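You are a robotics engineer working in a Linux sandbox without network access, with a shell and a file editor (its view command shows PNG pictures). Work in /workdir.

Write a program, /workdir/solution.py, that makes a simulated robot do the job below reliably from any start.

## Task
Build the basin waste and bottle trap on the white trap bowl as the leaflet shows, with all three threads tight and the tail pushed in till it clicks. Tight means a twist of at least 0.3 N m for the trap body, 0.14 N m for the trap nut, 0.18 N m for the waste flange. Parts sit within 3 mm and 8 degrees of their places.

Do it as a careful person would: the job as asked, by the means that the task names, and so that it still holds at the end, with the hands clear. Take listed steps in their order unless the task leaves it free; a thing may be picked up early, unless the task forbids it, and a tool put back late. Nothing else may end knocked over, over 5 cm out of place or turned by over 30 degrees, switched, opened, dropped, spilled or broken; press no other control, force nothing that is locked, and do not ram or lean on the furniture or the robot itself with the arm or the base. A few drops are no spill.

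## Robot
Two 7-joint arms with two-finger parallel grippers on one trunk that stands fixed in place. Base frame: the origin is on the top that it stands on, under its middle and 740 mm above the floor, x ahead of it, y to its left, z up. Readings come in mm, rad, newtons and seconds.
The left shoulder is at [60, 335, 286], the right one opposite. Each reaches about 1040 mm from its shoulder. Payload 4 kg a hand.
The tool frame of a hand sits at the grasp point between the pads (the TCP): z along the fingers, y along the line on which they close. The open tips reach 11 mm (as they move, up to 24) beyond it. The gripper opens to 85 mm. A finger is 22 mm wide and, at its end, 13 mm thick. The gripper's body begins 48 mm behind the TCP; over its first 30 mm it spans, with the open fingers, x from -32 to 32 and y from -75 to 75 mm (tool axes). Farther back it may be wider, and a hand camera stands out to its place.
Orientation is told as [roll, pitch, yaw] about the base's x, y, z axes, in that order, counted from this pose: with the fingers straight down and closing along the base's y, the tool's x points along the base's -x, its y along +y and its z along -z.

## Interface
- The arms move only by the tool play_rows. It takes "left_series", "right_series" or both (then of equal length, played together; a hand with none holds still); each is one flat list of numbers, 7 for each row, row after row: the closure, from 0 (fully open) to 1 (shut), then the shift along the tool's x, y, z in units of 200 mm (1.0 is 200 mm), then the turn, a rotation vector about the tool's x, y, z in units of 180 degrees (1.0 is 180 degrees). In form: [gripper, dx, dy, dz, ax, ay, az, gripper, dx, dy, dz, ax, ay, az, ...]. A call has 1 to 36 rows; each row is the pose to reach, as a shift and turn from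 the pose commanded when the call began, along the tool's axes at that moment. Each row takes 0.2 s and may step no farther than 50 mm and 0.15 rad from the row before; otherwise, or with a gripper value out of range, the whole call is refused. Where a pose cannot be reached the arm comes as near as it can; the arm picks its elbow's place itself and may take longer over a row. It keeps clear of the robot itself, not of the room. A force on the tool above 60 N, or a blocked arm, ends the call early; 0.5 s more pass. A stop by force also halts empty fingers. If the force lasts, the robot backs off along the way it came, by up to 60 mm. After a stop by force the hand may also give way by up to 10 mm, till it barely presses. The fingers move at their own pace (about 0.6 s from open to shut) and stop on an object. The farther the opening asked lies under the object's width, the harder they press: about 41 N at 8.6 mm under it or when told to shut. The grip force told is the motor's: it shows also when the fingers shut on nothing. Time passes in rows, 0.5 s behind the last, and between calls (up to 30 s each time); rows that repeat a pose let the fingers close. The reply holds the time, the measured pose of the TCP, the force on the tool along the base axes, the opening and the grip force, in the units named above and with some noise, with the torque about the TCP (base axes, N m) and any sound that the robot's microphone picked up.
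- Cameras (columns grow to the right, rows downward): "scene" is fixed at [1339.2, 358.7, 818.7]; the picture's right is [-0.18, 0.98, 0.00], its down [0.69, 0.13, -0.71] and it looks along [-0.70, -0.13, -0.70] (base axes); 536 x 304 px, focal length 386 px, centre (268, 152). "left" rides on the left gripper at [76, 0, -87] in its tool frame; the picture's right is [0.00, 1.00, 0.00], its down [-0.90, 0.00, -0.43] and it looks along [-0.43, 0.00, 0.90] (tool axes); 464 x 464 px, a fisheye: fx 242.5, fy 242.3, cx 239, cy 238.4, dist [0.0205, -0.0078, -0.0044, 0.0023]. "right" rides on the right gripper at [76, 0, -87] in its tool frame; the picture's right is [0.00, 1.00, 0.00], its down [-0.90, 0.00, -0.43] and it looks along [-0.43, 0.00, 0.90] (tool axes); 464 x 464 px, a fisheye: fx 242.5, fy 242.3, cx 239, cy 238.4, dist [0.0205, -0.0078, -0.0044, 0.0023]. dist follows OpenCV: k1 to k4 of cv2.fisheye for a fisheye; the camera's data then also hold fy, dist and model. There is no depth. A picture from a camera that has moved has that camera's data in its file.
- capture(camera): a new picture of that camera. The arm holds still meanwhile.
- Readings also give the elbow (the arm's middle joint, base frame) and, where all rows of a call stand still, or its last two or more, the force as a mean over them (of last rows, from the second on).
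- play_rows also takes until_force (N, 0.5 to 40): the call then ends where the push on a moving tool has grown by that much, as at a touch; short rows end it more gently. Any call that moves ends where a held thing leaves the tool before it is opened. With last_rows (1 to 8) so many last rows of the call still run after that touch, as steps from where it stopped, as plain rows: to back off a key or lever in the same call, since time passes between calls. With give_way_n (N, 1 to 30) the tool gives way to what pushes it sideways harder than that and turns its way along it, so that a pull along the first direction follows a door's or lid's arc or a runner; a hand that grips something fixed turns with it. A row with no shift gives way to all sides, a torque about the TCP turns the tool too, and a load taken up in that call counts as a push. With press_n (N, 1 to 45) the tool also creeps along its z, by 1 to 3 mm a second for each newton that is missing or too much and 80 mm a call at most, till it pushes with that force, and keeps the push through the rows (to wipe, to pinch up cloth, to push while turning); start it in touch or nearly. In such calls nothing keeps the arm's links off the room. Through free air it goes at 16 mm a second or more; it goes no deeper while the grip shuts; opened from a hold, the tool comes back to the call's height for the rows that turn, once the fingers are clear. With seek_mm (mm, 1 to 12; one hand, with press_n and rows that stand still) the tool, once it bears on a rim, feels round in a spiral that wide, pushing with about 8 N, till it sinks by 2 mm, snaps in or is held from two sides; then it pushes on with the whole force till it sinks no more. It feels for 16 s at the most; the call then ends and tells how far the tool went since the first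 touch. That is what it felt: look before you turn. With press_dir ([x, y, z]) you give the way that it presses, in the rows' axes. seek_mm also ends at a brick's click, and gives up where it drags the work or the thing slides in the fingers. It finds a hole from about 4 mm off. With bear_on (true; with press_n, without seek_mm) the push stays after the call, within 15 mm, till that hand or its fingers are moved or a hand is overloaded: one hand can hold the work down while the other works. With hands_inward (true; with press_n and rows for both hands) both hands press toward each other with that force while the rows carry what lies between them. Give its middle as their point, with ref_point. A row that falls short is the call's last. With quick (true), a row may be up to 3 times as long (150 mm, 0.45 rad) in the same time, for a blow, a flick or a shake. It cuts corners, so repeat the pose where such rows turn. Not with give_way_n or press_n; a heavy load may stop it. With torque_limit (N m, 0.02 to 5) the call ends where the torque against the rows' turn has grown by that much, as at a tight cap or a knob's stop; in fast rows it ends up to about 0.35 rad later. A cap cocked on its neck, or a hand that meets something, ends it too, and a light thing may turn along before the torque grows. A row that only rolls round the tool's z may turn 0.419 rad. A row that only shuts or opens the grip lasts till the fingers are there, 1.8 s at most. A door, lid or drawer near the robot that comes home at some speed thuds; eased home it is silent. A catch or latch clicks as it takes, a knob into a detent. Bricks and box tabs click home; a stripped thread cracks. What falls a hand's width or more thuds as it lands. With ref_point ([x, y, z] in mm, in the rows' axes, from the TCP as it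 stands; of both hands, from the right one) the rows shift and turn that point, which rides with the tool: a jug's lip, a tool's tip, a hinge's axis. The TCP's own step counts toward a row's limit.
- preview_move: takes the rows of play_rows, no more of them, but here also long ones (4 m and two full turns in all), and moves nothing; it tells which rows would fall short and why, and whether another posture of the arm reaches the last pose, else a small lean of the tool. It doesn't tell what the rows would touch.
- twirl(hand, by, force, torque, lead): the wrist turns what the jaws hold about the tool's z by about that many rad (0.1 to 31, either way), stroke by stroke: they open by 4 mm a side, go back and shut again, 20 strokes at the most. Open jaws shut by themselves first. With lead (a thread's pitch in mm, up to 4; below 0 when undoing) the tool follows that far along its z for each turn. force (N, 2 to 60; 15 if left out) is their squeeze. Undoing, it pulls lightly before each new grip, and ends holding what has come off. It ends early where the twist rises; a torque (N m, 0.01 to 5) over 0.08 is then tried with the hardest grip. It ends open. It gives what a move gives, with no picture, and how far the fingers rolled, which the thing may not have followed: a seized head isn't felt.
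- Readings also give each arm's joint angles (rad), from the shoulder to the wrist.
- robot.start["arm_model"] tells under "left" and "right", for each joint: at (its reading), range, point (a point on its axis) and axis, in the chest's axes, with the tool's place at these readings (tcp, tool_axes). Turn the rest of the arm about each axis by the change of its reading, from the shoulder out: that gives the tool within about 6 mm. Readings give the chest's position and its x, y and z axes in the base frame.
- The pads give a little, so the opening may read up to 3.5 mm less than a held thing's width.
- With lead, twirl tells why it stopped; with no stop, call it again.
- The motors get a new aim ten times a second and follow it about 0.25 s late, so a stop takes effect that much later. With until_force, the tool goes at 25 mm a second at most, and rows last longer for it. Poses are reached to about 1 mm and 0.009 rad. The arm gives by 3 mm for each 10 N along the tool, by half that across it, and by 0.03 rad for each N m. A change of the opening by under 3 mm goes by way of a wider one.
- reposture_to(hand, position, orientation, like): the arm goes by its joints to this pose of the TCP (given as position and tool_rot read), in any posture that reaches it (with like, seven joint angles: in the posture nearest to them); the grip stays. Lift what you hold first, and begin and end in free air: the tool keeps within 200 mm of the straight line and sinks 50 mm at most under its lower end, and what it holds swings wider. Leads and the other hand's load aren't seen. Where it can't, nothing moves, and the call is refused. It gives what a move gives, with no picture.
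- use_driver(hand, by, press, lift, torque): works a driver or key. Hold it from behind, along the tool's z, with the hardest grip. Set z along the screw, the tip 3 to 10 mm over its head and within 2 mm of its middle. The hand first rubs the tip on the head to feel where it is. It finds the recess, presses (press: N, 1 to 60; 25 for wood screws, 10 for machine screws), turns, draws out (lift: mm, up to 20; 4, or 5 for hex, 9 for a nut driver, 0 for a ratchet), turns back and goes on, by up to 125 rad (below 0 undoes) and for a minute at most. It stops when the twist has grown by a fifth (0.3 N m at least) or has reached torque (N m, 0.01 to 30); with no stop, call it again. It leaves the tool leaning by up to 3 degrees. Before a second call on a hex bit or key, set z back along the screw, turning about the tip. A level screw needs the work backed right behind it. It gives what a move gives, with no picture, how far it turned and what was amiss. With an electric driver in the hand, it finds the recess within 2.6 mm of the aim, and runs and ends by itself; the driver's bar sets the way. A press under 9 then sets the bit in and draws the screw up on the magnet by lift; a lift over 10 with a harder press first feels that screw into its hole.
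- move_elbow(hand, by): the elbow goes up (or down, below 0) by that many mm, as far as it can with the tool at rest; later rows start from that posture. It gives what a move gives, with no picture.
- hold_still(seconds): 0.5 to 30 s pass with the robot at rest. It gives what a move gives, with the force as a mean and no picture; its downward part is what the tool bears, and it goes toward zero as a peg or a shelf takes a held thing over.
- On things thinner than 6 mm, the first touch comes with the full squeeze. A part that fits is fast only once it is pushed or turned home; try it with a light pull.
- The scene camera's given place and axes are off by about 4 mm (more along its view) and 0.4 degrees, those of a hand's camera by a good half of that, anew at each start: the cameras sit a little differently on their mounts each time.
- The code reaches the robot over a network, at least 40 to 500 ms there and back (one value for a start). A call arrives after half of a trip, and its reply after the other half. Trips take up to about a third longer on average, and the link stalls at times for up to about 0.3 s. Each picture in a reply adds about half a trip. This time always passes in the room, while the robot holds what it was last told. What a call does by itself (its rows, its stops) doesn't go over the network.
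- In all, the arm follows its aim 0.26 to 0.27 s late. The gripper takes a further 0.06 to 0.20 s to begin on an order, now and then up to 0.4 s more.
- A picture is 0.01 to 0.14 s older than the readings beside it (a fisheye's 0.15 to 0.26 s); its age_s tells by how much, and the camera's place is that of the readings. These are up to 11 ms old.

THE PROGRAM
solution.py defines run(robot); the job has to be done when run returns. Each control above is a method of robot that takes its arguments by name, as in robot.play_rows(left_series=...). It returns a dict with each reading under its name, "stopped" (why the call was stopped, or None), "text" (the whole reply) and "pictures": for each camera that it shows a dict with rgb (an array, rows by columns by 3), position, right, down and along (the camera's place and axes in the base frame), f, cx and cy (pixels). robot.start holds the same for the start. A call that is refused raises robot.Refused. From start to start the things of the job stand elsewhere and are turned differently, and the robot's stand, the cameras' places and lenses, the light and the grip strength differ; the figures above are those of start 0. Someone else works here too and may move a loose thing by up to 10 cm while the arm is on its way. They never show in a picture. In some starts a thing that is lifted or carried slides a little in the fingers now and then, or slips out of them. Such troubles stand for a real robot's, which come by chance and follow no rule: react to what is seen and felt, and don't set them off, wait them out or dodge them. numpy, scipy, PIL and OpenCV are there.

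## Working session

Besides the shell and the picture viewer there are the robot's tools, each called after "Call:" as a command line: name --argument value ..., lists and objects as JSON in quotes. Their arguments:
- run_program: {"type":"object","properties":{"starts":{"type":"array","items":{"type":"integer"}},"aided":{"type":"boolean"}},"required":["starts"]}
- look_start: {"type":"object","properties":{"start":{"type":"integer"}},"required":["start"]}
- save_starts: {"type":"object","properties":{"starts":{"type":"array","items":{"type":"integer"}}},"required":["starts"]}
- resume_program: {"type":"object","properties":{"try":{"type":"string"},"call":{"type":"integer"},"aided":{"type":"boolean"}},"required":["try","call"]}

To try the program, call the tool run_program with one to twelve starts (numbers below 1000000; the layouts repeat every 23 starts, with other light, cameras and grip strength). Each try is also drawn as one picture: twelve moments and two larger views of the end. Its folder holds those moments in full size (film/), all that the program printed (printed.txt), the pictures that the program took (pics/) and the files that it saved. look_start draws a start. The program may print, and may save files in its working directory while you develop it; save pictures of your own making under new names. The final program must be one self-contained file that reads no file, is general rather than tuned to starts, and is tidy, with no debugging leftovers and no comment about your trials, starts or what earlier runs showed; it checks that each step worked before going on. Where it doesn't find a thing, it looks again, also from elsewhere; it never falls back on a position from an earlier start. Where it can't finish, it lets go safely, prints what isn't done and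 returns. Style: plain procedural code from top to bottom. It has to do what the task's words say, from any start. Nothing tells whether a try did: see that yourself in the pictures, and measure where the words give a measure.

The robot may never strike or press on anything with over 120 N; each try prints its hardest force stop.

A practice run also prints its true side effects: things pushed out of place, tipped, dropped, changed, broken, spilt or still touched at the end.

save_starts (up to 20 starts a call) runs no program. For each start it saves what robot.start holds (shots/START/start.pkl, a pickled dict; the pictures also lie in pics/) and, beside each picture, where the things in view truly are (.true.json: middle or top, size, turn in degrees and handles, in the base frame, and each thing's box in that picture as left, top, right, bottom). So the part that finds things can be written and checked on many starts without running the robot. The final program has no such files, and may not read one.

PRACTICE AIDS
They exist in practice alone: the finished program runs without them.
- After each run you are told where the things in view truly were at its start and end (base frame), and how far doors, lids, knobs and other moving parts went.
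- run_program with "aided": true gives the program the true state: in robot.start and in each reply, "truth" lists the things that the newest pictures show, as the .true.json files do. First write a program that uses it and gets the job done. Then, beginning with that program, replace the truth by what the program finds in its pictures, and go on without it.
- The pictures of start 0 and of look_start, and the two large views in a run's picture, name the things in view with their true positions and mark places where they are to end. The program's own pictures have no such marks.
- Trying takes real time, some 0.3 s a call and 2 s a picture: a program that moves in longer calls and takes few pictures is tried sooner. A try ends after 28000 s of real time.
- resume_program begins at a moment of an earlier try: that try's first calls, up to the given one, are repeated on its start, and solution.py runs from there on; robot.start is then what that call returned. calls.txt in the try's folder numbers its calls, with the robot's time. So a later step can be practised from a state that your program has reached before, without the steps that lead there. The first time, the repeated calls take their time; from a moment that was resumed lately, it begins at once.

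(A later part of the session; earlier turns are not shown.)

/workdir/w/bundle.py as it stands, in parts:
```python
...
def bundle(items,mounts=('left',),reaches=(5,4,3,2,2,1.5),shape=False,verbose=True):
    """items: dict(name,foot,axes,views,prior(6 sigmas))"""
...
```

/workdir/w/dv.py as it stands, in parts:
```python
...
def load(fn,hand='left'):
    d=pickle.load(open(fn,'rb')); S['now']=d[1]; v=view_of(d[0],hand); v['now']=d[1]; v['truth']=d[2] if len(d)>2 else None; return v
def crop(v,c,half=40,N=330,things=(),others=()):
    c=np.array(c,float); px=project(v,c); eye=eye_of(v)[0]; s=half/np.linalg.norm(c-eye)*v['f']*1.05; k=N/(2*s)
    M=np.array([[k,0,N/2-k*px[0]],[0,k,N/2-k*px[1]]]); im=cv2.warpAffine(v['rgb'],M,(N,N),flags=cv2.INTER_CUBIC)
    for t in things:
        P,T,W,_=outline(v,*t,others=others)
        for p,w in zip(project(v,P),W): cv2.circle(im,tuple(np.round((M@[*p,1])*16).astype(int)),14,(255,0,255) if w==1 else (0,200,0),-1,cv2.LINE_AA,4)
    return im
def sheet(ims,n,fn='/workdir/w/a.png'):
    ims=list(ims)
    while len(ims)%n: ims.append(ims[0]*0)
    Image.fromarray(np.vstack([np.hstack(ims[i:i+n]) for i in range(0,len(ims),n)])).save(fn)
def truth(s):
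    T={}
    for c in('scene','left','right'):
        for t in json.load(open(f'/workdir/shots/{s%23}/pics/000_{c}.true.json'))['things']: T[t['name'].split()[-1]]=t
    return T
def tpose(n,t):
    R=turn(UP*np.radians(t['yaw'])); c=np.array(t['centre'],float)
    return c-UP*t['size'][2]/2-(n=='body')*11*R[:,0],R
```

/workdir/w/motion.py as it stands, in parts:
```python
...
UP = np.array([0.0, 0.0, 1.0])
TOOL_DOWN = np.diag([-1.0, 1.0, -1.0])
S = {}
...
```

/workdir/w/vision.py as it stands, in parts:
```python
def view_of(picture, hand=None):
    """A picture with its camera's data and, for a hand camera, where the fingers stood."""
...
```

```bash
cd /workdir && cat w/motion.py w/dev.py | cut -c1-220
```

```text
import numpy as np
import cv2
from scipy.spatial.transform import Rotation

UP = np.array([0.0, 0.0, 1.0])
TOOL_DOWN = np.diag([-1.0, 1.0, -1.0])
S = {}


def unit(v):
    v = np.asarray(v, float)
    return v / (np.linalg.norm(v) + 1e-12)


def turn(vector):
    return Rotation.from_rotvec(vector).as_matrix()


def turn_of(matrix):
    return Rotation.from_matrix(matrix).as_rotvec()


def heading(angle):
    return np.array([np.cos(angle), np.sin(angle), 0.0])


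def swing(a, b):
    """The shortest turn that takes direction a to direction b."""
    c = np.cross(a, b)
    return turn(unit(c) * np.arctan2(np.linalg.norm(c), np.dot(a, b)))


def tool(yaw, back=UP):
    """Tool axes for a yaw, with the wrist in direction `back` from the fingers."""
    return swing(UP, unit(back)) @ turn(UP * yaw) @ TOOL_DOWN


def yaw_of(axes):
    level = swing(-axes[:, 2], UP) @ axes
    return np.arctan2(-level[1, 0], -level[0, 0])


def wrap(angle):
    return (angle + np.pi) % (2 * np.pi) - np.pi


def tip_reach(width):
    return np.interp(width, [0, 18, 30, 43, 56, 68, 85], [24.2, 24.1, 23.6, 22.1, 19.9, 16.8, 10.8])


def call(name, **arguments):
    reply = getattr(S["robot"], name)(**arguments)
    S["now"].update(reply)
    return reply


def pose(hand="left"):
    now = S["now"]
    axes = Rotation.from_euler("xyz", now[hand + "_tool_rot"]).as_matrix() @ TOOL_DOWN
    return np.array(now[hand + "_position"], float), axes


def forward(hand, joints):
    model = S["model"][hand]
    rot, shift, axes, points = np.eye(3), S["chest"], [], []
    for axis, point, angle in zip(model["axis"], model["point"], joints - model["at"]):
        axes.append(rot @ axis)
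        points.append(rot @ point + shift)
        step = cv2.Rodrigues(unit(axis) * angle)[0]
        shift = rot @ (point - step @ point) + shift
        rot = rot @ step
    place = rot @ model["tcp"] + shift
    jacobian = np.vstack([np.cross(axes, place - np.array(points)).T / 300, np.array(axes).T])
    return place, rot @ np.array(model["tool_axes"]).T, jacobian


def inverse(hand, place, axes, seed):
    joints = np.array(seed, float)
    limits = np.array(S["model"][hand]["range"]) + [0.12, -0.12]
    limits[3, 0] = 0.3
    for _ in range(40):
        p, r, jacobian = forward(hand, joints)
        error = np.r_[(place - p) / 300, turn_of(axes @ r.T)]
        size = np.linalg.norm(error)
        if size < 2e-3:
            return joints
        step = jacobian.T @ np.linalg.solve(jacobian @ jacobian.T + 2e-3 * np.eye(6), error * min(1, 0.4 / size))
        joints = np.clip(joints + step, limits[:, 0], limits[:, 1])
    return None


def left_posture(place, axes):
    reach = place[:2] - [60, 335]
    azimuth = np.arctan2(reach[1], reach[0])
    roll = np.clip(wrap(np.pi + azimuth - yaw_of(axes)), -2.7, 2.7)
    return inverse("left", place, axes, [-azimuth, 0.7, 0, 1.3, 0, 1.0, roll])


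def reposture(hand, place, axes, like):
    angles = Rotation.from_matrix(axes @ TOOL_DOWN).as_euler("xyz")
    return call("reposture_to", hand=hand, position=np.array(place, float).tolist(), orientation=angles.tolist(),
                like=np.array(like, float).tolist())


def play(hand, path, **options):
    start, axes = pose(hand)
    rows = []
    for place, rot in path:
        rows += [S["closure"][hand], *(axes.T @ (place - start) / 200), *(turn_of(axes.T @ rot) / np.pi)]
    return call("play_rows", **{hand + "_series": [float(v) for v in rows]}, **options)


def travel(stops, hand="left", pace=40.0, **options):
    """Go through (place, axes) stops on straight lines; the wrist rolls on the side that its joint allows."""
    place, axes = pose(hand)
    path = []
    for goal, goal_axes in stops:
        goal = np.array(goal, float)
        goal_axes = axes if goal_axes is None else goal_axes
        yaw, spin = yaw_of(axes), wrap(yaw_of(goal_axes) - yaw_of(axes))
        if hand == "left" and abs(spin) > 0.3:
            a, b = (np.arctan2(p[1] - 335, p[0] - 60) for p in (place, goal))
            spin = wrap(yaw + spin - np.pi - b) + b - wrap(yaw - np.pi - a) - a
        lean = np.linalg.norm(goal_axes[:, 2] - axes[:, 2]) * 1.15
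        count = int(np.ceil(max(np.linalg.norm(goal - place) / pace, np.hypot(spin, lean) / 0.135, 1)))
        for k in np.arange(1, count + 1) / count:
            back = -(1 - k) * axes[:, 2] - k * goal_axes[:, 2]
            path.append((place + k * (goal - place), tool(yaw + k * spin, back)))
        place, axes = goal, goal_axes
    while path:
        axes = pose(hand)[1]
        count = 0
        while count < min(36, len(path)) and np.linalg.norm(turn_of(axes.T @ path[count][1])) < 2.95:
            count += 1
        reply = play(hand, path[:count], **options)
        path = path[count:]
        if reply["stopped"] or "out of reach" in reply["text"]:
            return False
    return True


def move(place, axes=None, hand="left", pace=40.0, **options):
    return travel([(place, axes)], hand, pace, **options)


def settle(place, axes, hand="left", within=0.3):
    for _ in range(4):
        p, r = pose(hand)
        if np.linalg.norm(p - place) < within and np.linalg.norm(turn_of(r.T @ axes)) < 0.006:
            return
        move(place, axes, hand)


def shift(vector, hand="left", pace=40.0, **options):
    return move(pose(hand)[0] + vector, None, hand, pace, **options)


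def jaws(width, hand="left"):
    S["closure"][hand] = float(np.clip(1 - width / 85.3, 0, 1))
    play(hand, [pose(hand)])
    return S["now"][hand + "_width"]
import pickle
def dinit(robot):
    S.update(robot=robot,now=dict(robot.start),closure={h:0. for h in('left','right')},chest=np.array(robot.start['chest position']),T={})
    m=robot.start.get('arm_model') or pickle.loads(MODEL)
    S['model']={h:{k:np.array(v) for k,v in m[h].items()} for h in m}
    for h in('left','right'):
        if robot.start[h+'_finger_force']>5: S['closure'][h]=1.
        else: S['closure'][h]=float(np.clip(1-robot.start[h+'_width']/85.3,0,1))
    tr(robot.start)
    np.set_printoptions(precision=2,suppress=True,linewidth=200)
def tr(r):
    for t in r.get('truth') or []: S['T'][t['name'].split()[-1]]=t
def snap(c,name=None):
    r=S['robot'].capture(camera=c); tr(r); pic=r['pictures'][c]
    if name: pickle.dump((pic,{k:v for k,v in S['now'].items() if k not in('pictures','arm_model','truth')},r.get('truth')),open(name+'.pkl','wb'))
    return pic
def say(tag,h='left'):
    n=S['now']; extra=[l for l in n['text'].split('\n') if not l.startswith(('time_s','left_','right_','chest','left joints','right joints'))]
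    print('%6.1f'%n['time_s'],tag,n[h+'_position'],n[h+'_tool_rot'],'F',n[h+'_force'],'M',n[h+'_wrist_torque'],'w',n[h+'_width'],n[h+'_finger_force'],'|'.join(extra).replace('; the commanded pose now lies on the row\'s l
def tru(*names):
    snap('scene')
    for n in names:
        t=S['T'][n]; print('     TRUE',n,t['centre'],'yaw',t['yaw'],'tilt',t['tilt'],t['foot_top_z'])
def side(az,tilt):
    z=heading(az)*np.cos(tilt)-UP*np.sin(tilt); y=heading(az-np.pi/2); return np.stack([np.cross(y,z),y,z],1)
MODEL=b'\x80\x04\x95\xad\x06\x00\x00\x00\x00\x00\x00}\x94(\x8c\x04left\x94}\x94(\x8c\x02at\x94]\x94(G\xbf\xb5\xb6\xc3v\x0b\xf5\xd8G?\xc5>\xd5\'\xe5!WG?\xdb\xf8L\xadW\xbc\x7fG?\xfa\x11r\xef\n\xe56G\xbf\xb2E\xf5\xad\x96\xa
```

```bash
cd /workdir && cat w/shapes.py w/vision.py w/dv.py w/bundle.py w/t4.py
```

```text
PROFILE = {
    "bowl": [(0, 0), (27, 0), (27, 46), (23.5, 46), (23.5, 60), (20.8, 60), (20.8, 4), (0, 4)],
    "seal": [(24.3, 0), (27.5, 0), (27.5, 4), (24.3, 4)],
    "tube": [(12, 0), (14, 0), (14, 90), (12, 90)],
    "body": [(24.3, 0), (27.7, 0), (27.7, 13), (25, 13), (25, 59), (21.4, 62), (21.4, 78), (17.5, 78), (17.5, 54),
             (14.5, 54), (14.5, 46), (21, 44), (21, 14), (24.3, 14)],
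    "outlet": [(13, 18), (16, 18), (16, 40), (18, 40), (18, 50), (13, 50)],
    "washer": [(15.5, 0), (17, 0), (19, 6), (19, 9), (15.5, 9)],
    "nut": [(22.5, 0), (26, 0), (26, 20.5), (16.3, 21), (16.3, 17), (22.5, 17)],
    "tail": [(13, 0), (15, 0), (15, 63), (26, 71), (26, 75), (18.7, 75), (18.7, 81), (16.5, 81), (16.5, 68), (13, 68)],
    "gasket": [(19.3, 0), (26.5, 0), (26.5, 5), (19.3, 5)],
    "flange": [(12.5, 0), (16, 0), (16, 11), (29, 11), (29, 17), (16, 18), (15.5, 15), (12.5, 15)],
    "basket": [(0, 0), (12.3, 0), (12.3, 17.5), (15, 17.5), (15, 19.5), (10.5, 19.5), (10.5, 2), (4, 2), (4, 42),
               (0, 42)],
    "cover": [(4.5, 0), (7.3, 0), (7.3, 15), (23, 15), (23, 22), (0, 26), (0, 15), (4.5, 15)],
}
OUTLET_HEIGHT = 30.0


def view_of(picture, hand=None):
    """A picture with its camera's data and, for a hand camera, where the fingers stood."""
    view = dict(picture, image=picture["rgb"].astype(np.float32), hand=hand)
    view["axes"] = np.linalg.qr(np.stack([picture[k] for k in ("right", "down", "along")], 1))[0]
    view["axes"] *= np.sign([view["axes"][:, i] @ picture[k] for i, k in enumerate(("right", "down", "along"))])
    if hand:
        view["tool"], view["width"] = pose(hand), S["now"][hand + "_width"]
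    return view


def look(camera="left"):
    picture = S["robot"].capture(camera=camera)["pictures"][camera]
    return view_of(picture, None if camera == "scene" else camera)


def eye_of(view, mount=None):
    mount = S["mount"].get(view["hand"], np.zeros(6)) if mount is None else mount
    return view["position"] + view["axes"] @ mount[:3], view["axes"] @ cv2.Rodrigues(mount[3:6] / 100)[0]


def project(view, points, mount=None):
    eye, axes = eye_of(view, mount)
    local = (points - eye) @ axes
    radius = np.hypot(local[..., 0], local[..., 1]) + 1e-9
    if "dist" in view:
        angle = np.arctan2(radius, local[..., 2])
        scale = angle * np.polyval([*view["dist"][::-1], 1], angle * angle) / radius
    else:
        scale = 1 / np.maximum(local[..., 2], 1)
    return local[..., :2] * scale[..., None] * [view["f"], view.get("fy", view["f"])] + [view["cx"], view["cy"]]


def sample(image, pixels):
    flat = pixels.reshape(-1, 2).astype(np.float32)
    count = len(flat)
    flat = np.resize(flat, (count // 1024 + 1, 1024, 2))
    values = cv2.remap(image, flat, None, cv2.INTER_LINEAR, borderMode=cv2.BORDER_REPLICATE)
    return values.reshape(-1, *image.shape[2:])[:count].reshape(*pixels.shape[:-1], *image.shape[2:])


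def hand_boxes(width):
    """The gripper as boxes (low corner, high corner) in the tool frame."""
    half, tip = width / 2, tip_reach(width)
    side = [((-11.5, half, tip - 38), (11.5, half + 14, tip)),
            ((-20, half, tip - 56), (20, half + 20, tip - 36)),
            ((-15, half + 10, tip - 58), (15, min(half + 40, 76), tip - 38)),
            ((-20, min(half, 12 + half * 0.3), -62), (20, 76, tip - 52))]
    side += [((a[0], -b[1], a[2]), (b[0], -a[1], b[2])) for a, b in side]
    return np.array(side + [((-20, -45, -80), (20, 45, -50)), ((-38, -45, -300), (38, 45, -72))], float)


def behind_hand(eye, points, tool_pose, width, margin=1.0):
    place, axes = tool_pose
    boxes = hand_boxes(width)
    origin = (eye - place) @ axes
    rays = ((points - eye) @ axes)[:, None] + 1e-9
    a, b = (boxes[:, 0] - margin - origin) / rays, (boxes[:, 1] + margin - origin) / rays
    enter, leave = np.minimum(a, b).max(2), np.maximum(a, b).min(2)
    return ((enter < leave) & (enter < 1) & (leave > 0)).any(1)


def in_sight(view, points):
    pixels = project(view, points)
    height, width = view["image"].shape[:2]
    good = (pixels > 4).all(1) & (pixels < [width - 5, height - 5]).all(1)
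    if view["hand"]:
        good &= np.hypot(*(pixels - [view["cx"], view["cy"]]).T) < 245
        good &= ~behind_hand(eye_of(view)[0], points, view["tool"], view["width"])
    return good


def pieces(name, foot, axes):
    """The solids of revolution that make up a part."""
    parts = [(name, foot, axes)]
    if name == "body":
        parts.append(("outlet", foot + axes[:, 2] * OUTLET_HEIGHT, axes[:, [1, 2, 0]]))
    return parts


def section(name):
    if name not in S.setdefault("sections", {}):
        grid = np.zeros((400, 130), np.uint8)
        outline = np.array(PROFILE[name], float)
        outline[outline[:, 0] == 0, 0] = -1
        cv2.fillPoly(grid, [np.round((outline + [0, 1]) * 4 * 16).astype(np.int32)], 1, shift=4)
        S["sections"][name] = cv2.erode(grid, np.ones((3, 3), np.uint8)) > 0
    return S["sections"][name]


def hidden(eye, points, solids):
    steps = np.r_[0.8:12:0.8, 12:100:1.6]
    rays = eye - points
    rays /= np.linalg.norm(rays, axis=1, keepdims=True)
    blocked = np.zeros(len(points), bool)
    for name, foot, axes in solids:
        local = ((points - foot) @ axes)[:, None] + (rays @ axes)[:, None] * steps[:, None]
        column = np.minimum(np.hypot(local[..., 0], local[..., 1]) * 4 + 0.5, 129).astype(int)
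        row = np.clip(local[..., 2] * 4 + 4.5, 0, 399).astype(int)
        blocked |= section(name)[row, column].any(1)
    return blocked


def contours(name, foot, axes, eye, spacing=2.5):
    """Points, tangents and weights of the rims and side lines of one solid that face the eye."""
    local = (eye - foot) @ axes
    far, toward = np.hypot(local[0], local[1]) + 1e-6, np.arctan2(local[1], local[0])
    corners = np.array(PROFILE[name], float)
    sides = np.roll(corners, -1, 0) - corners
    lengths = np.linalg.norm(sides, axis=1)
    normals = sides[:, ::-1] * [1, -1] / lengths[:, None]
    rows = []
    for k, (r, z) in enumerate(corners):
        if r > 0:
            count = max(int(2 * np.pi * r / spacing), 12)
            a = np.arange(count) * 2 * np.pi / count
            front = [n[0] * (far * np.cos(a) - r) + n[1] * (local[2] - z) > 0 for n in (normals[k - 1], normals[k])]
            convex = sides[k - 1, 0] * sides[k, 1] - sides[k - 1, 1] * sides[k, 0] > 0
            weight = np.where(front[0] & front[1], 0.4 if convex else 0.2, (front[0] | front[1]) * 1.0 * convex)
            a = a + toward
            rows.append(np.c_[r * np.cos(a), r * np.sin(a), z + 0 * a, -np.sin(a), np.cos(a), 0 * a, weight,
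                              np.full(count, k)])
        if normals[k, 0] > 0.5 and lengths[k] > 4:
            cosine = (r - normals[k, 1] * (local[2] - z) / normals[k, 0]) / far
            count = int(lengths[k] / spacing)
            radii, heights = (corners[k] + sides[k] * (np.arange(count)[:, None] + 0.5) / count).T
            for a in (toward + sign * np.arccos(cosine) for sign in (-1, 1) if abs(cosine) < 0.9):
                along = np.r_[sides[k, 0] * np.cos(a), sides[k, 0] * np.sin(a), sides[k, 1]] / lengths[k]
                rows.append(np.c_[radii * np.cos(a), radii * np.sin(a), heights, np.tile([*along, 1, k + 0.5], (count, 1))])
    rows = np.vstack(rows)
    rows = rows[rows[:, 6] > 0]
    return foot + rows[:, :3] @ axes.T, rows[:, 3:6] @ axes.T, rows[:, 6], rows[:, 7]


def outline(view, name, foot, axes, others=(), spacing=2.5):
    eye = eye_of(view)[0]
    solids = pieces(name, foot, axes)
    points, tangents, weights, tags = (np.concatenate(x) for x in zip(*[contours(*s, eye, spacing) for s in solids]))
    for other in others:
        solids += pieces(*other)
    keep = in_sight(view, points)
    keep[keep] = ~hidden(eye, points[keep], solids)
    return points[keep], tangents[keep], weights[keep], tags[keep]


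def edge_normals(view, points, tangents):
    pixels = project(view, points)
    along = project(view, points + tangents * 0.2) - pixels
    along /= np.linalg.norm(along, axis=-1, keepdims=True) + 1e-9
    return pixels, along, along[..., ::-1] * [1, -1]


def find_edges(view, points, tangents, reach):
    """For each model point the nearest strong image edge across it: its place, normal and strength."""
    pixels, along, normals = edge_normals(view, points, tangents)
    steps = np.arange(-reach - 1.5, reach + 1.6, 0.5)
    grid = pixels[:, None, None] + normals[:, None, None] * steps[:, None, None] + along[:, None, None] * np.c_[[-1.5, 0, 1.5]]
    colours = sample(view["image"], grid).mean(2)
    slope = np.linalg.norm(colours[:, 3:] - colours[:, :-3], axis=2) / 1.5
    steps = steps[3:] - 0.75
    inner = slope[:, 1:-1]
    peaks = (inner >= slope[:, :-2]) & (inner > slope[:, 2:])
    merit = peaks * np.sqrt(inner) * np.exp(-0.5 * (steps[1:-1] / (0.7 * reach)) ** 2)
    best, each = merit.argmax(1) + 1, np.arange(len(points))
    low, mid, high = slope[each, best - 1], slope[each, best], slope[each, best + 1]
    offset = steps[best] + 0.25 * np.clip((high - low) / np.maximum(2 * mid - low - high, 1e-6), -1, 1)
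    return pixels + normals * offset[:, None], normals, mid * (merit.max(1) > 0)
import pickle,glob,json,sys,time
from PIL import Image
for f in ('motion','shapes','vision'): exec(open(f'/workdir/w/{f}.py').read())
np.set_printoptions(precision=2,suppress=True,linewidth=200)
S['mount']={}
def load(fn,hand='left'):
    d=pickle.load(open(fn,'rb')); S['now']=d[1]; v=view_of(d[0],hand); v['now']=d[1]; v['truth']=d[2] if len(d)>2 else None; return v
def crop(v,c,half=40,N=330,things=(),others=()):
    c=np.array(c,float); px=project(v,c); eye=eye_of(v)[0]; s=half/np.linalg.norm(c-eye)*v['f']*1.05; k=N/(2*s)
    M=np.array([[k,0,N/2-k*px[0]],[0,k,N/2-k*px[1]]]); im=cv2.warpAffine(v['rgb'],M,(N,N),flags=cv2.INTER_CUBIC)
    for t in things:
        P,T,W,_=outline(v,*t,others=others)
        for p,w in zip(project(v,P),W): cv2.circle(im,tuple(np.round((M@[*p,1])*16).astype(int)),14,(255,0,255) if w==1 else (0,200,0),-1,cv2.LINE_AA,4)
    return im
def sheet(ims,n,fn='/workdir/w/a.png'):
    ims=list(ims)
    while len(ims)%n: ims.append(ims[0]*0)
    Image.fromarray(np.vstack([np.hstack(ims[i:i+n]) for i in range(0,len(ims),n)])).save(fn)
def truth(s):
    T={}
    for c in('scene','left','right'):
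        for t in json.load(open(f'/workdir/shots/{s%23}/pics/000_{c}.true.json'))['things']: T[t['name'].split()[-1]]=t
    return T
def tpose(n,t):
    R=turn(UP*np.radians(t['yaw'])); c=np.array(t['centre'],float)
    return c-UP*t['size'][2]/2-(n=='body')*11*R[:,0],R
# dev: joint fit of poses, mounts and profile corners
def bundle(items,mounts=('left',),reaches=(5,4,3,2,2,1.5),shape=False,verbose=True):
    """items: dict(name,foot,axes,views,prior(6 sigmas))"""
    keys=[]
    if shape: keys=sorted({(it['name'],k) for it in items for k,c in enumerate(PROFILE[it['name']]) if c[0]>0})
    n0=6*len(items); n1=n0+6*len(mounts); N=n1+2*len(keys)
    base={n:np.array(p,float) for n,p in PROFILE.items()}
    for it in items: it['f0'],it['a0']=it['foot'].copy(),it['axes'].copy()
    for reach in reaches:
        H=np.zeros((N,N)); b=np.zeros(N); tot=[]
        for i,it in enumerate(items):
            it['res']=[]
            for v in it['views']:
                P,T,W,G=outline(v,it['name'],it['foot'],it['axes'],it.get('others',()))
                if len(P)<5: continue
                E,Nn,st=find_edges(v,P,T,reach); px=project(v,P); r=((E-px)*Nn).sum(1)
                w=W*st**2/(st**2+15**2)/(1+(r/(0.3*reach))**2)**2
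                g=np.stack([((project(v,P+d*.1)-px)*Nn).sum(1)*10 for d in np.eye(3)],1)
                J=np.zeros((len(P),N)); J[:,6*i:6*i+3]=g; J[:,6*i+3:6*i+6]=np.cross(P-it['foot'],g)/100
                if v['hand'] in mounts:
                    m=S['mount'].setdefault(v['hand'],np.zeros(6)); o=n0+6*mounts.index(v['hand'])
                    for k in range(6): J[:,o+k]=((project(v,P,m+np.eye(6)[k]*.01)-px)*Nn).sum(1)*100
                if shape:
                    L=(P-it['foot'])@it['axes']; rad=np.c_[L[:,:2]/np.hypot(L[:,0],L[:,1])[:,None],0*r]@it['axes'].T
                    gr=(g*rad).sum(1); gz=g@it['axes'][:,2]; pr=np.array(PROFILE[it['name']]); m=len(pr)
                    for j in range(len(P)):
                        k=int(G[j])
                        if k>=m or (it['name']=='body' and np.hypot(*L[j,:2])>pr[k,0]+.5 and np.hypot(*L[j,:2])>pr[(k+1)%m,0]+.5) or (it['name']=='body' and G[j]==k and abs(L[j,2]-pr[k,1])>.01): continue
                        if G[j]==k: o=n1+2*keys.index((it['name'],k)); J[j,o]=gr[j]; J[j,o+1]=gz[j]
                        else:
                            for kk in (k,(k+1)%m):
                                if (it['name'],kk) in keys: J[j,n1+2*keys.index((it['name'],kk))]=gr[j]/2
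                H+=J.T@(J*w[:,None])/.25; b+=J.T@(w*r)/.25; tot.append((w@r**2,w.sum(),W.sum())); it['res'].append((round(np.sqrt(w@r**2/w.sum()),2),round(w.sum()/W.sum(),2)))
            sg=np.array(it.get('prior',[5,5,.3,.3,.3,10]),float); d=np.r_[it['foot']-it['f0'],turn_of(it['axes']@it['a0'].T)*100]
            H[6*i:6*i+6,6*i:6*i+6]+=np.diag(1/sg**2); b[6*i:6*i+6]-=d/sg**2
        for k,h in enumerate(mounts):
            sg=np.array([2,2,2,.4,.4,.4]); o=n0+6*k; H[o:o+6,o:o+6]+=np.diag(1/sg**2); b[o:o+6]-=S['mount'].setdefault(h,np.zeros(6))/sg**2
        for j,(n,k) in enumerate(keys):
            o=n1+2*j; H[o:o+2,o:o+2]+=np.eye(2)*4; b[o:o+2]-=4*(np.array(PROFILE[n][k])-base[n][k])
        x=np.linalg.solve(H,b)
        for i,it in enumerate(items): it['foot']=it['foot']+x[6*i:6*i+3]; it['axes']=turn(x[6*i+3:6*i+6]/100)@it['axes']
        for k,h in enumerate(mounts): S['mount'][h]=S['mount'][h]+x[n0+6*k:n0+6*k+6]
        for j,(n,k) in enumerate(keys): PROFILE[n][k]=tuple(np.array(PROFILE[n][k])+x[n1+2*j:n1+2*j+2])
        S['sections']={}
        tot=np.sum(tot,0)
        if verbose: print(reach,'rms',round(np.sqrt(tot[0]/tot[1]),3),'support',round(tot[1]/tot[2],2),S['mount'])
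    return keys,np.diag(H)[n1:]
exec(open('w/dv.py').read()); exec(open('w/bundle.py').read())
T=truth(0); items=[]
for n in 'bowl seal tube body nut tail gasket flange basket cover'.split():
    f,R=tpose(n,T[n]); f[2]=T[n]['foot_top_z'][0]
    items.append(dict(name=n,foot=f,axes=R,views=[load(f'runs/006_start0/{n}{k}.pkl') for k in (0,1)],prior=[.3,.3,.1,.1,.1,10]))
t=time.time(); bundle(items); print(time.time()-t)
ims=[]
for it in items:
    print(it['name'],it['foot']-it['f0'],it['res'])
    h=max(z for r,z in PROFILE[it['name']])
    for v in it['views']: ims.append(crop(v,it['foot']+UP*h*.6,55 if h>50 else 36,things=[(it['name'],it['foot'],it['axes'])]))
sheet(ims,4)
```

```bash
cd /workdir && cat w/aid0.py w/aid.py w/last.sh w/ov2.py w/rect.py w/show.py
```

```text
B=np.array([410.,30,0]); YB=np.radians(170)
def apick(n,tipz,w,yaw,back=UP,tag=None):
    c=np.array(S['T'][n]['centre'],float)-(n=='body')*11*heading(np.radians(S['T'][n]['yaw'])); R=tool(yaw,back); g=(np.array([c[0],c[1],tipz]) if tag is None else c+back*tipz)+back*tip_reach(w)
    p=pose()[0]; S['closure']['left']=1-min(85,w+22)/85.3
    H=max(p[2],170)
    travel([([p[0],p[1],H],None),([*(g+back*70)[:2],H],R),(g+back*70,R)]); snap('left',n+'_pre')
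    move(g+back*15,R); settle(g+back*15,R); move(g,R,pace=5,until_force=10); say(n+' down')
    jaws(0); say(n+' shut'); snap('left',n+'_shut')
    shift(UP*25,pace=8); say(n+' lifted'); snap('left',n+'_held')
    return g
def stage0():
    move([520,330,330]); p=np.array([600,380,300.]); R=tool(np.pi); reposture('left',p,R,left_posture(p,R))
    c=np.array(S['T']['bowl']['centre']); az=np.arctan2(c[1]-335,c[0]-60)
    for t in np.arange(0,0.9,0.05):
        back=UP*np.cos(t)-heading(az)*np.sin(t); R=tool(np.pi+az,back)
        if left_posture(c+UP*70,R) is not None and left_posture(c,R) is not None: break
    print('tilt',t)
    g=apick('bowl',25,55,np.pi+az,back)
    off=g-[c[0],c[1],0]; Q=turn(UP*(np.radians(-41)-az)); R2=Q@R
    travel([(g+UP*100,R),([650,400,200],R),(B+Q@off+UP*150,R2),(B+Q@off+UP*8,R2)]); move(B+Q@off-UP*3,R2,pace=2,until_force=4); say('bowl down')
    jaws(85); shift(-R2[:,2]*90); tru('bowl')

def stage1():
    tru('bowl'); move(B+[-20,90,260],tool(np.radians(200)))
    Rr=side(np.radians(128),np.radians(13)); g=np.array(S['T']['bowl']['centre'],float)*[1,1,0]+UP*27-heading(np.radians(128))*7
    p=g-Rr[:,2]*90+UP*110
    q=inverse('right',p,Rr,[0.03,1.34,-0.28,1.49,2.16,-1.27,-0.43]); print(q)
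    reposture('right',p,Rr,q); say('right rep','right')
    move(g-Rr[:,2]*70+UP*10,Rr,'right'); move(g-Rr[:,2]*70,Rr,'right',pace=5,until_force=10);say('right low','right'); snap('right','r_pre')
    move(g,Rr,'right',pace=5,until_force=10); say('right in','right')
    jaws(0,'right'); say('right shut','right'); snap('right','r_hold'); tru('bowl')
    for k,(d,y) in enumerate([([0,0,130],170),([0,0,130],260)]):
        move(B+d,tool(np.radians(y))); say('over'); snap('left','bowl_over%d'%k)
def axis(): return np.array(S['T']['bowl']['centre'],float)*[1,1,0]
def aplace(n,z0,z1,force=5,H=200,yaw=None,off=0):
    R=tool(YB if yaw is None else yaw); p=pose()[0]; A=axis()+off; H=max(H,z0+20)
    travel([([p[0],p[1],H],None),(A+UP*H,R),(A+UP*z0,R)]); settle(A+UP*z0,R); say(n+' above'); snap('left',n+'_above'); snap('right',n+'_aboveR')
    move(A+UP*z1,R,pace=2,until_force=force); say(n+' in'); snap('right',n+'_inR'); tru(n,'bowl')
def seek(n,f=10,mm=3):
    play('left',[pose()]*3,press_n=f,seek_mm=mm); say(n+' seek'); tru(n)
def let(n,w,up=50):
    jaws(w); shift(UP*up,pace=15); tru(n,'bowl'); snap('left',n+'_done'); snap('right',n+'_doneR')

def tw(n,by,**kw):
    call('twirl',hand='left',by=by,**kw); say(n+' twirl'); print('       R',S['now']['right_force'],S['now']['right_wrist_torque']); tru(n,'bowl')
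def curve(n,steps,d):
    jaws(0); say(n+' regrip')
    for k in range(steps):
        r=call('play_rows',left_series=[1,0,0,0,0,0,d/np.pi]*5); print('   turn %.2f'%(d*(k+1)),r['left_tool_rot'][2],r['left_wrist_torque'][2],r['right_wrist_torque'][2],r['left_force'],r['stopped'])
        if abs(r['left_wrist_torque'][2])>.5: break
    r=call('hold_still',seconds=2); say('hold'); r=call('hold_still',seconds=2); say('hold')
def run(robot):
    dinit(robot); tru('body')
    curve('body',8,0.03); jaws(64); shift(UP*50); tru('body'); snap('left','body_done'); 
    t=np.radians(31)
    apick('washer',-1.5,38,np.radians(135),np.array([.707*np.sin(t),-.707*np.sin(t),np.cos(t)]),tag=1); tru('washer')
    aplace('washer',128+8+3+22.6,128-10+3+22.6,H=200); let('washer',50)
    apick('nut',14+6,52,np.radians(225)); aplace('nut',135+6+20.5,105+6+20.5,H=200,yaw=np.radians(260))
    tw('nut',25.0,force=20,lead=2,torque=0.2); shift(UP*50); snap('left','nut_done')
    apick('tail',24+67,52,np.radians(225)); aplace('tail',145+67+20.5,100+67+20.5,H=260,yaw=np.radians(260))
cd /workdir; D=$(ls -d runs/*|tail -1); date; echo $D; tail -n ${1:-40} $D/printed.txt | cut -c1-${2:-420}; tail -1 $D/calls.txt
import json,pickle,numpy as np
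names=['trap kit board','trap leaflet','trap bowl','trap body','compression washer','trap nut','waste flange','hair basket','waste cover']
for s in range(23):
    T={}
    for c in ['scene','left','right']:
        for t in json.load(open(f'shots/{s}/pics/000_{c}.true.json'))['things']: T[t['name']]=t
    o='%2d '%s
    for n in names:
        t=T.get(n)
        if not t: o+=' ?';continue
        o+='%s %d,%d,%d'%(n.split()[-1][:4],*t['centre'])+(' y%d'%t['yaw'] if n in names[:2]+['trap body'] else '')+(' T%d'%t['tilt'] if t['tilt'] else '')+'|'
    print(o, len(T))
import pickle,sys,numpy as np,cv2
from PIL import Image
def proj(pic,P):
    P=np.asarray(P,float)-pic['position']
    x=P@pic['right'];y=P@pic['down'];z=P@pic['along']
    if 'dist' not in pic: return np.stack([pic['cx']+pic['f']*x/z,pic['cy']+pic['f']*y/z],-1)
    r=np.hypot(x,y)+1e-9;th=np.arctan2(r,z);k=pic['dist'];t2=th*th
    d=th*(1+t2*(k[0]+t2*(k[1]+t2*(k[2]+t2*k[3]))))/r
    return np.stack([pic['cx']+pic['f']*x*d,pic['cy']+pic['fy']*y*d],-1)
def undist(pic,f=600,W=1000,H=760):
    u,v=np.meshgrid(np.arange(W)-W/2,np.arange(H)-H/2)
    P=pic['position']+u[...,None]*pic['right']+v[...,None]*pic['down']+f*pic['along']
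    m=proj(pic,P).astype(np.float32)
    return cv2.remap(pic['rgb'],m[...,0],m[...,1],cv2.INTER_CUBIC)
def aim(pic,c,half=50,N=330):
    c=np.array(c,float); a=c-pic['position']; a/=np.linalg.norm(a)
    r=np.cross(a,[0,0,1.]); r/=np.linalg.norm(r); d=np.cross(a,r)
    u,v=np.meshgrid(np.linspace(-half,half,N),np.linspace(-half,half,N))
    m=proj(pic,c+u[...,None]*r+v[...,None]*d).astype(np.float32)
    return cv2.remap(pic['rgb'],m[...,0],m[...,1],cv2.INTER_CUBIC)
def sheet(ims,n,fn):
    ims=list(ims)
    while len(ims)%n: ims.append(ims[0]*0)
    Image.fromarray(np.vstack([np.hstack(ims[i:i+n]) for i in range(0,len(ims),n)])).save(fn)
def run(robot):
    dinit(robot)
    move([520,330,330]); p=np.array([600,380,300.]); R=tool(np.pi); reposture('left',p,R,left_posture(p,R))
    Rr=side(np.radians(90),0); g=np.array([450,40,120.])
    q=inverse('right',g,Rr,[0,1.3,-0.3,1.6,2.0,-1.1,-0.3]); reposture('right',g,Rr,q); say('r','right')
    C=g+[0,0,76]
    for n,tip,w,mid in [('tube',72,28,30),('tail',70,52,30),('seal',.3,55,0),('gasket',.3,53,0),('body',62,44,22),('washer',1,38,-3),('nut',8,52,-3),('flange',9,58,0),('basket',28,8,6),('cover',14,46,0)]:
        t=S['T'][n]; yaw=np.pi*1.25
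        if n=='body': yaw=np.radians(t['yaw'])+np.pi
        if n=='basket': yaw=np.pi
        g=apick(n,tip+t['foot_top_z'][0],w,yaw); R=pose()[1]
        R1=tool(np.radians(265)); e=tip_reach(w)+mid
        travel([([g[0],g[1],230],None),(C+[0,60,e+20],R1),(C+[0,0,e],R1)]); snap('right',n+'_side'); snap('left',n+'_sideL')
        if n=='body': move(C+[0,5,e],tool(np.radians(175))); snap('right',n+'_side2')
        back=unit([0,1.3,1]); move(C+[0,0,0]+back*(e+mid*0.8),tool(np.radians(265),back)); say('under'); snap('right',n+'_under')
        if n=='body':
            back=unit([0,1,0.1]); move(C+[0,-10,0]+back*(e+mid*1.8),tool(np.radians(265),back)); say('under2'); snap('right',n+'_under2')
        travel([(C+[0,100,60],R1),([g[0],g[1],230],R),(g+UP*15,R)]); settle(g+UP*15,R); move(g,R,pace=3,until_force=5); jaws(w+20); shift(UP*40)
```

```bash
cd /workdir && python3 - <<'E'
import re
s=open('w/dv.py').read()
s=s.replace("d=pickle.load(open(fn,'rb')); S['now']=d[1]; v=view_of(d[0],hand);","""d=pickle.load(open(fn,'rb'))
    if isinstance(d,dict): d=(d,{})
    if not isinstance(d[1],dict) or hand+'_tool_rot' not in d[1]:
        p=d[0]; C=np.stack([p[k] for k in('right','down','along')],1); Ct=np.array([[0,1,0],[-.9028,0,-.4301],[-.4301,0,.9028]]).T; R=C@Ct.T; U,_,V=np.linalg.svd(R); R=U@V
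        d=(p,{hand+'_tool_rot':Rotation.from_matrix(R@TOOL_DOWN).as_euler('xyz'),hand+'_position':p['position']-R@[76,0,-87],hand+'_width':85},None)
    S['now']=d[1]; v=view_of(d[0],hand);""")
open('w/dv.py','w').write(s)
E
python3 w/t4.py
```

```text
5 rms 1.009 support 0.3 {'left': array([ 0.4 ,  0.16,  1.46,  0.13, -0.05, -0.09])}
4 rms 0.791 support 0.3 {'left': array([ 0.72,  0.22,  2.42,  0.18, -0.13, -0.19])}
3 rms 0.61 support 0.26 {'left': array([ 0.83,  0.03,  3.02,  0.09, -0.16, -0.22])}
2 rms 0.433 support 0.2 {'left': array([ 0.71, -0.36,  3.3 , -0.12, -0.11, -0.23])}
2 rms 0.419 support 0.21 {'left': array([ 0.67, -0.65,  3.56, -0.28, -0.09, -0.15])}
1.5 rms 0.32 support 0.17 {'left': array([ 0.5 , -0.99,  3.68, -0.47, -0.01, -0.13])}
1.4725422859191895
bowl [ 0.52 -0.37 -0.07] [(np.float64(0.31), np.float64(0.19)), (np.float64(0.36), np.float64(0.1))]
seal [ 0.11 -1.09 -0.07] [(np.float64(0.31), np.float64(0.24)), (np.float64(0.28), np.float64(0.25))]
tube [ 0.39 -0.01 -0.01] [(np.float64(0.4), np.float64(0.11)), (np.float64(0.24), np.float64(0.35))]
body [ 0.4  -0.24 -0.02] [(np.float64(0.32), np.float64(0.15)), (np.float64(0.42), np.float64(0.09))]
nut [-0.41 -0.51  0.  ] [(np.float64(0.31), np.float64(0.16)), (np.float64(0.42), np.float64(0.11))]
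tail [-0.19 -0.4  -0.06] [(np.float64(0.32), np.float64(0.11)), (np.float64(0.29), np.float64(0.16))]
gasket [-0.11 -0.71 -0.13] [(np.float64(0.33), np.float64(0.2)), (np.float64(0.33), np.float64(0.21))]
flange [-0.38 -0.4   0.08] [(np.float64(0.36), np.float64(0.13)), (np.float64(0.25), np.float64(0.23))]
basket [-0.16 -0.63 -0.01] [(np.float64(0.46), np.float64(0.11)), (np.float64(0.33), np.float64(0.23))]
cover [ 0.22 -0.13 -0.05] [(np.float64(0.29), np.float64(0.21)), (np.float64(0.31), np.float64(0.17))]
```

View /workdir/w/a.png

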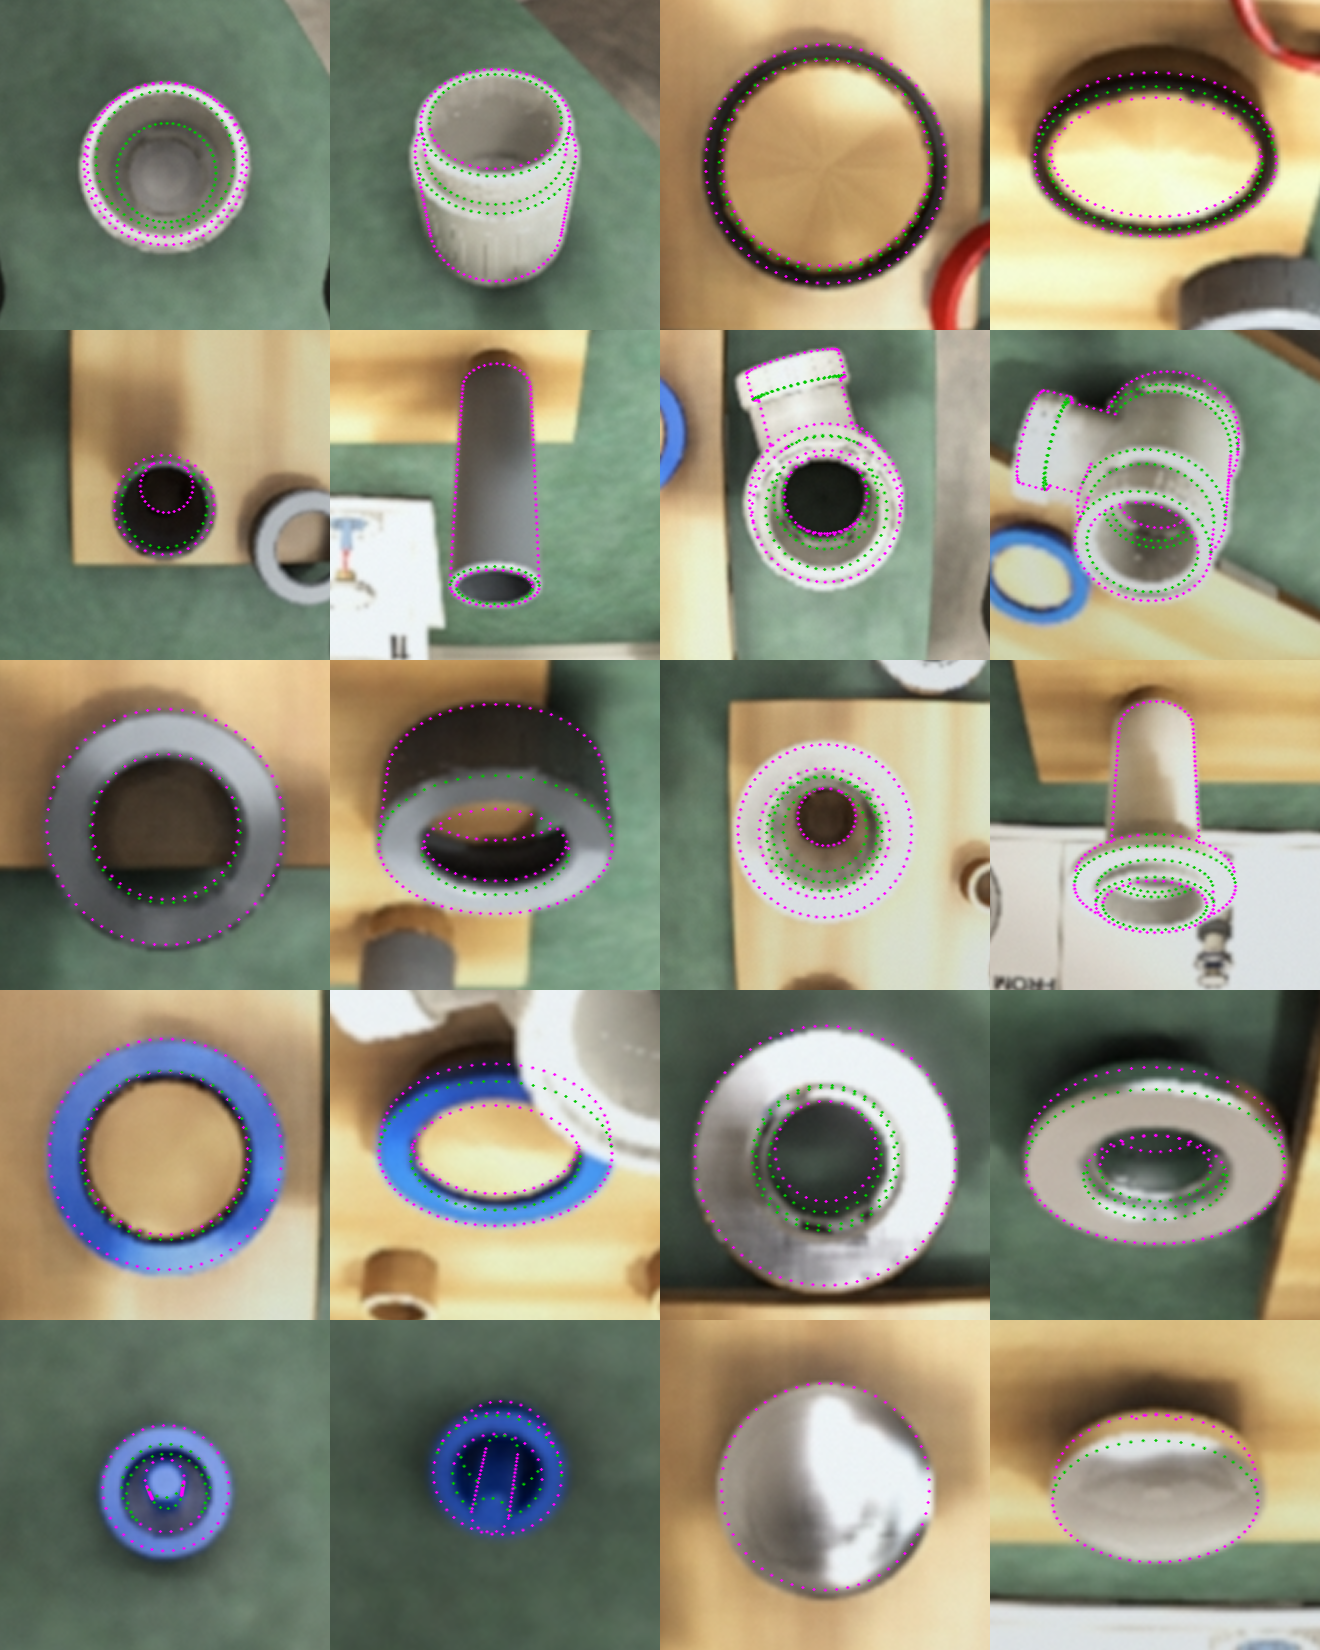

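```bash
cd /workdir && cat > w/t5.py <<'E'
exec(open('w/dv.py').read()); exec(open('w/bundle.py').read())
T=truth(0); items=[]
for n in 'bowl seal tube body nut tail gasket flange basket cover'.split():
    f,R=tpose(n,T[n]); f[2]=T[n]['foot_top_z'][0]
    items.append(dict(name=n,foot=f,axes=R,views=[load(f'runs/006_start0/{n}{k}.pkl') for k in (0,1)],prior=[.5,.5,.1,.1,.1,10]))
bundle(items,reaches=(5,5,4,4,3,3)); keys,h=bundle(items,reaches=(4,3,3,3,2.5,2.5,2.5,2.5),shape=True)
for n in PROFILE: print(n,[tuple(round(float(x),1) for x in c) for c in PROFILE[n]])
ims=[]
for it in items:
    print(it['name'],it['foot']-it['f0'],np.array(it['res']).ravel())
    h=max(z for r,z in PROFILE[it['name']])
    for v in it['views']: ims.append(crop(v,it['foot']+UP*h*.6,55 if h>50 else 36,things=[(it['name'],it['foot'],it['axes'])]))
sheet(ims,4)
E
python3 w/t5.py; ls runs/006_start0 runs/010_start4 runs/009_start0 runs/011_start0 runs/014_start0 runs/015_start0 | grep pkl | tr '\n' ' '
```

```text
5 rms 1.009 support 0.3 {'left': array([ 0.47,  0.26,  1.47,  0.18, -0.07, -0.06])}
5 rms 0.926 support 0.35 {'left': array([ 0.99,  0.53,  2.8 ,  0.36, -0.17, -0.15])}
4 rms 0.739 support 0.33 {'left': array([ 1.3 ,  0.65,  3.67,  0.44, -0.23, -0.1 ])}
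4 rms 0.705 support 0.36 {'left': array([ 1.49,  0.63,  4.39,  0.45, -0.26,  0.01])}
3 rms 0.555 support 0.31 {'left': array([ 1.49,  0.48,  4.87,  0.38, -0.21,  0.1 ])}
3 rms 0.537 support 0.33 {'left': array([ 1.44,  0.32,  5.31,  0.3 , -0.15,  0.17])}
4 rms 0.638 support 0.4 {'left': array([1.22, 0.31, 5.89, 0.36, 0.05, 0.21])}
3 rms 0.425 support 0.44 {'left': array([0.91, 0.13, 6.2 , 0.28, 0.26, 0.11])}
3 rms 0.376 support 0.48 {'left': array([0.73, 0.05, 6.46, 0.25, 0.38, 0.02])}
3 rms 0.356 support 0.5 {'left': array([0.66, 0.03, 6.62, 0.24, 0.43, 0.01])}
2.5 rms 0.304 support 0.48 {'left': array([ 0.71, -0.04,  6.66,  0.2 ,  0.4 ,  0.05])}
2.5 rms 0.295 support 0.5 {'left': array([ 0.71, -0.05,  6.72,  0.19,  0.39,  0.05])}
2.5 rms 0.286 support 0.51 {'left': array([ 0.71, -0.08,  6.74,  0.17,  0.4 ,  0.05])}
2.5 rms 0.281 support 0.51 {'left': array([ 0.7 , -0.09,  6.79,  0.17,  0.4 ,  0.05])}
bowl [(0.0, 0.0), (27.5, 1.1), (27.8, 45.5), (23.8, 45.9), (24.0, 59.7), (21.0, 59.7), (20.8, 4.0), (0.0, 4.0)]
seal [(23.8, 2.0), (27.4, 0.6), (27.4, 3.7), (23.7, 2.7)]
tube [(12.3, 0.0), (13.9, 0.3), (14.0, 89.9), (11.8, 89.6)]
body [(24.3, 0.0), (28.1, 0.2), (28.1, 13.2), (24.9, 13.1), (24.9, 58.9), (21.6, 62.1), (21.3, 77.4), (17.3, 77.8), (17.4, 54.0), (14.1, 53.9), (14.7, 46.2), (21.0, 44.0), (21.1, 14.0), (24.3, 14.0)]
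outlet [(13.0, 18.0), (16.0, 18.0), (16.0, 40.0), (18.0, 40.0), (18.0, 50.0), (13.0, 50.0)]
washer [(15.5, 0.0), (17.0, 0.0), (19.0, 6.0), (19.0, 9.0), (15.5, 9.0)]
nut [(23.0, 0.4), (26.2, 0.6), (26.2, 20.0), (16.1, 19.5), (17.0, 18.3), (22.5, 17.0)]
tail [(13.2, -0.1), (15.7, 0.6), (16.3, 63.1), (26.2, 71.3), (26.7, 75.6), (18.5, 75.5), (18.8, 81.4), (15.8, 79.6), (16.6, 68.2), (12.9, 67.9)]
gasket [(20.3, 0.3), (26.2, -0.1), (26.6, 4.5), (19.4, 4.6)]
flange [(13.4, -0.3), (16.0, 0.0), (16.0, 11.0), (28.9, 10.8), (28.5, 17.4), (15.8, 16.7), (15.9, 15.4), (13.3, 14.4)]
basket [(0.0, 0.0), (12.1, -0.0), (12.3, 17.5), (15.2, 17.5), (15.2, 19.2), (10.5, 19.4), (10.7, 2.0), (2.5, 2.0), (3.3, 42.1), (0.0, 42.0)]
cover [(4.5, 0.0), (7.5, -0.1), (7.3, 15.0), (23.0, 15.0), (23.6, 21.3), (0.0, 26.0), (0.0, 15.0), (4.5, 15.0)]
bowl [-0.93  0.01 -0.  ] [0.3  0.56 0.22 0.64]
seal [-0.02 -0.09  0.04] [0.34 0.54 0.2  0.76]
tube [-0.14 -0.32 -0.01] [0.24 0.53 0.22 0.59]
body [ 0.01 -0.23  0.02] [0.41 0.32 0.43 0.25]
nut [-0.06 -0.17  0.01] [0.27 0.4  0.26 0.6 ]
tail [ 0.26 -0.02  0.04] [0.26 0.43 0.27 0.44]
gasket [-0.12 -0.34 -0.03] [0.2  0.76 0.31 0.48]
flange [ 0.09 -0.19 -0.07] [0.35 0.5  0.29 0.53]
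basket [-0.2  -0.18 -0.01] [0.22 0.73 0.26 0.48]
cover [-0.29 -0.71 -0.03] [0.15 0.74 0.23 0.6 ]
basket0.pkl basket1.pkl body0.pkl body1.pkl bowl0.pkl bowl1.pkl cover0.pkl cover1.pkl flange0.pkl flange1.pkl gasket0.pkl gasket1.pkl nut0.pkl nut1.pkl seal0.pkl seal1.pkl tail0.pkl tail1.pkl tube0.pkl tube1.pkl washer0.pkl washer1.pkl body_above.pkl body_aboveR.pkl body_held.pkl body_inR.pkl body_pre.pkl body_seat.pkl body_shut.pkl bowl_over0.pkl bowl_over1.pkl bowl_over2.pkl r_hold.pkl r_pre.pkl seal_above.pkl seal_aboveR.pkl seal_done.pkl seal_doneR.pkl seal_held.pkl seal_inR.pkl seal_pre.pkl seal_shut.pkl tube_above.pkl tube_aboveR.pkl tube_done.pkl tube_doneR.pkl tube_held.pkl tube_inR.pkl tube_pre.pkl tube_shut.pkl basket_held.pkl basket_pre.pkl basket_shut.pkl basket_side.pkl basket_sideL.pkl basket_under.pkl body_held.pkl body_pre.pkl body_shut.pkl body_side.pkl body_side2.pkl body_sideL.pkl body_under.pkl body_under2.pkl cover_held.pkl cover_pre.pkl cover_shut.pkl cover_side.pkl cover_sideL.pkl cover_under.pkl flange_held.pkl flange_pre.pkl flange_shut.pkl flange_side.pkl flange_sideL.pkl flange_under.pkl gasket_held.pkl gasket_pre.pkl gasket_shut.pkl gasket_side.pkl gasket_sideL.pkl gasket_under.pkl nut_held.pkl nut_pre.pkl nut_shut.pkl nut_side.pkl nut_sideL.pkl nut_under.pkl seal_held.pkl seal_pre.pkl seal_shut.pkl seal_side.pkl seal_sideL.pkl seal_under.pkl tail_held.pkl tail_pre.pkl tail_shut.pkl tail_side.pkl tail_sideL.pkl tail_under.pkl tube_held.pkl tube_pre.pkl tube_shut.pkl tube_side.pkl tube_sideL.pkl tube_under.pkl washer_held.pkl washer_pre.pkl washer_shut.pkl washer_side.pkl washer_sideL.pkl washer_under.pkl body_above.pkl body_aboveR.pkl body_held.pkl body_inR.pkl body_on.pkl body_pre.pkl body_shut.pkl body_tw.pkl bowl_over0.pkl r_hold.pkl r_pre.pkl seal_above.pkl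 seal_aboveR.pkl seal_done.pkl seal_doneR.pkl seal_held.pkl seal_inR.pkl seal_pre.pkl seal_shut.pkl tube_above.pkl tube_aboveR.pkl tube_done.pkl tube_doneR.pkl tube_held.pkl tube_inR.pkl tube_pre.pkl tube_shut.pkl body_above.pkl body_aboveR.pkl body_held.pkl body_inR.pkl body_pre.pkl body_shut.pkl body_tw.pkl bowl_over0.pkl bowl_over1.pkl r_hold.pkl r_pre.pkl seal_above.pkl seal_aboveR.pkl seal_done.pkl seal_doneR.pkl seal_held.pkl seal_inR.pkl seal_pre.pkl seal_shut.pkl tube_above.pkl tube_aboveR.pkl tube_done.pkl tube_doneR.pkl tube_held.pkl tube_inR.pkl tube_pre.pkl tube_shut.pkl body_done.pkl nut_above.pkl nut_aboveR.pkl nut_done.pkl nut_held.pkl nut_inR.pkl nut_pre.pkl nut_shut.pkl tail_above.pkl tail_aboveR.pkl tail_held.pkl tail_inR.pkl tail_pre.pkl tail_shut.pkl washer_above.pkl washer_aboveR.pkl washer_done.pkl washer_doneR.pkl washer_held.pkl washer_inR.pkl washer_pre.pkl washer_shut.pkl 
```

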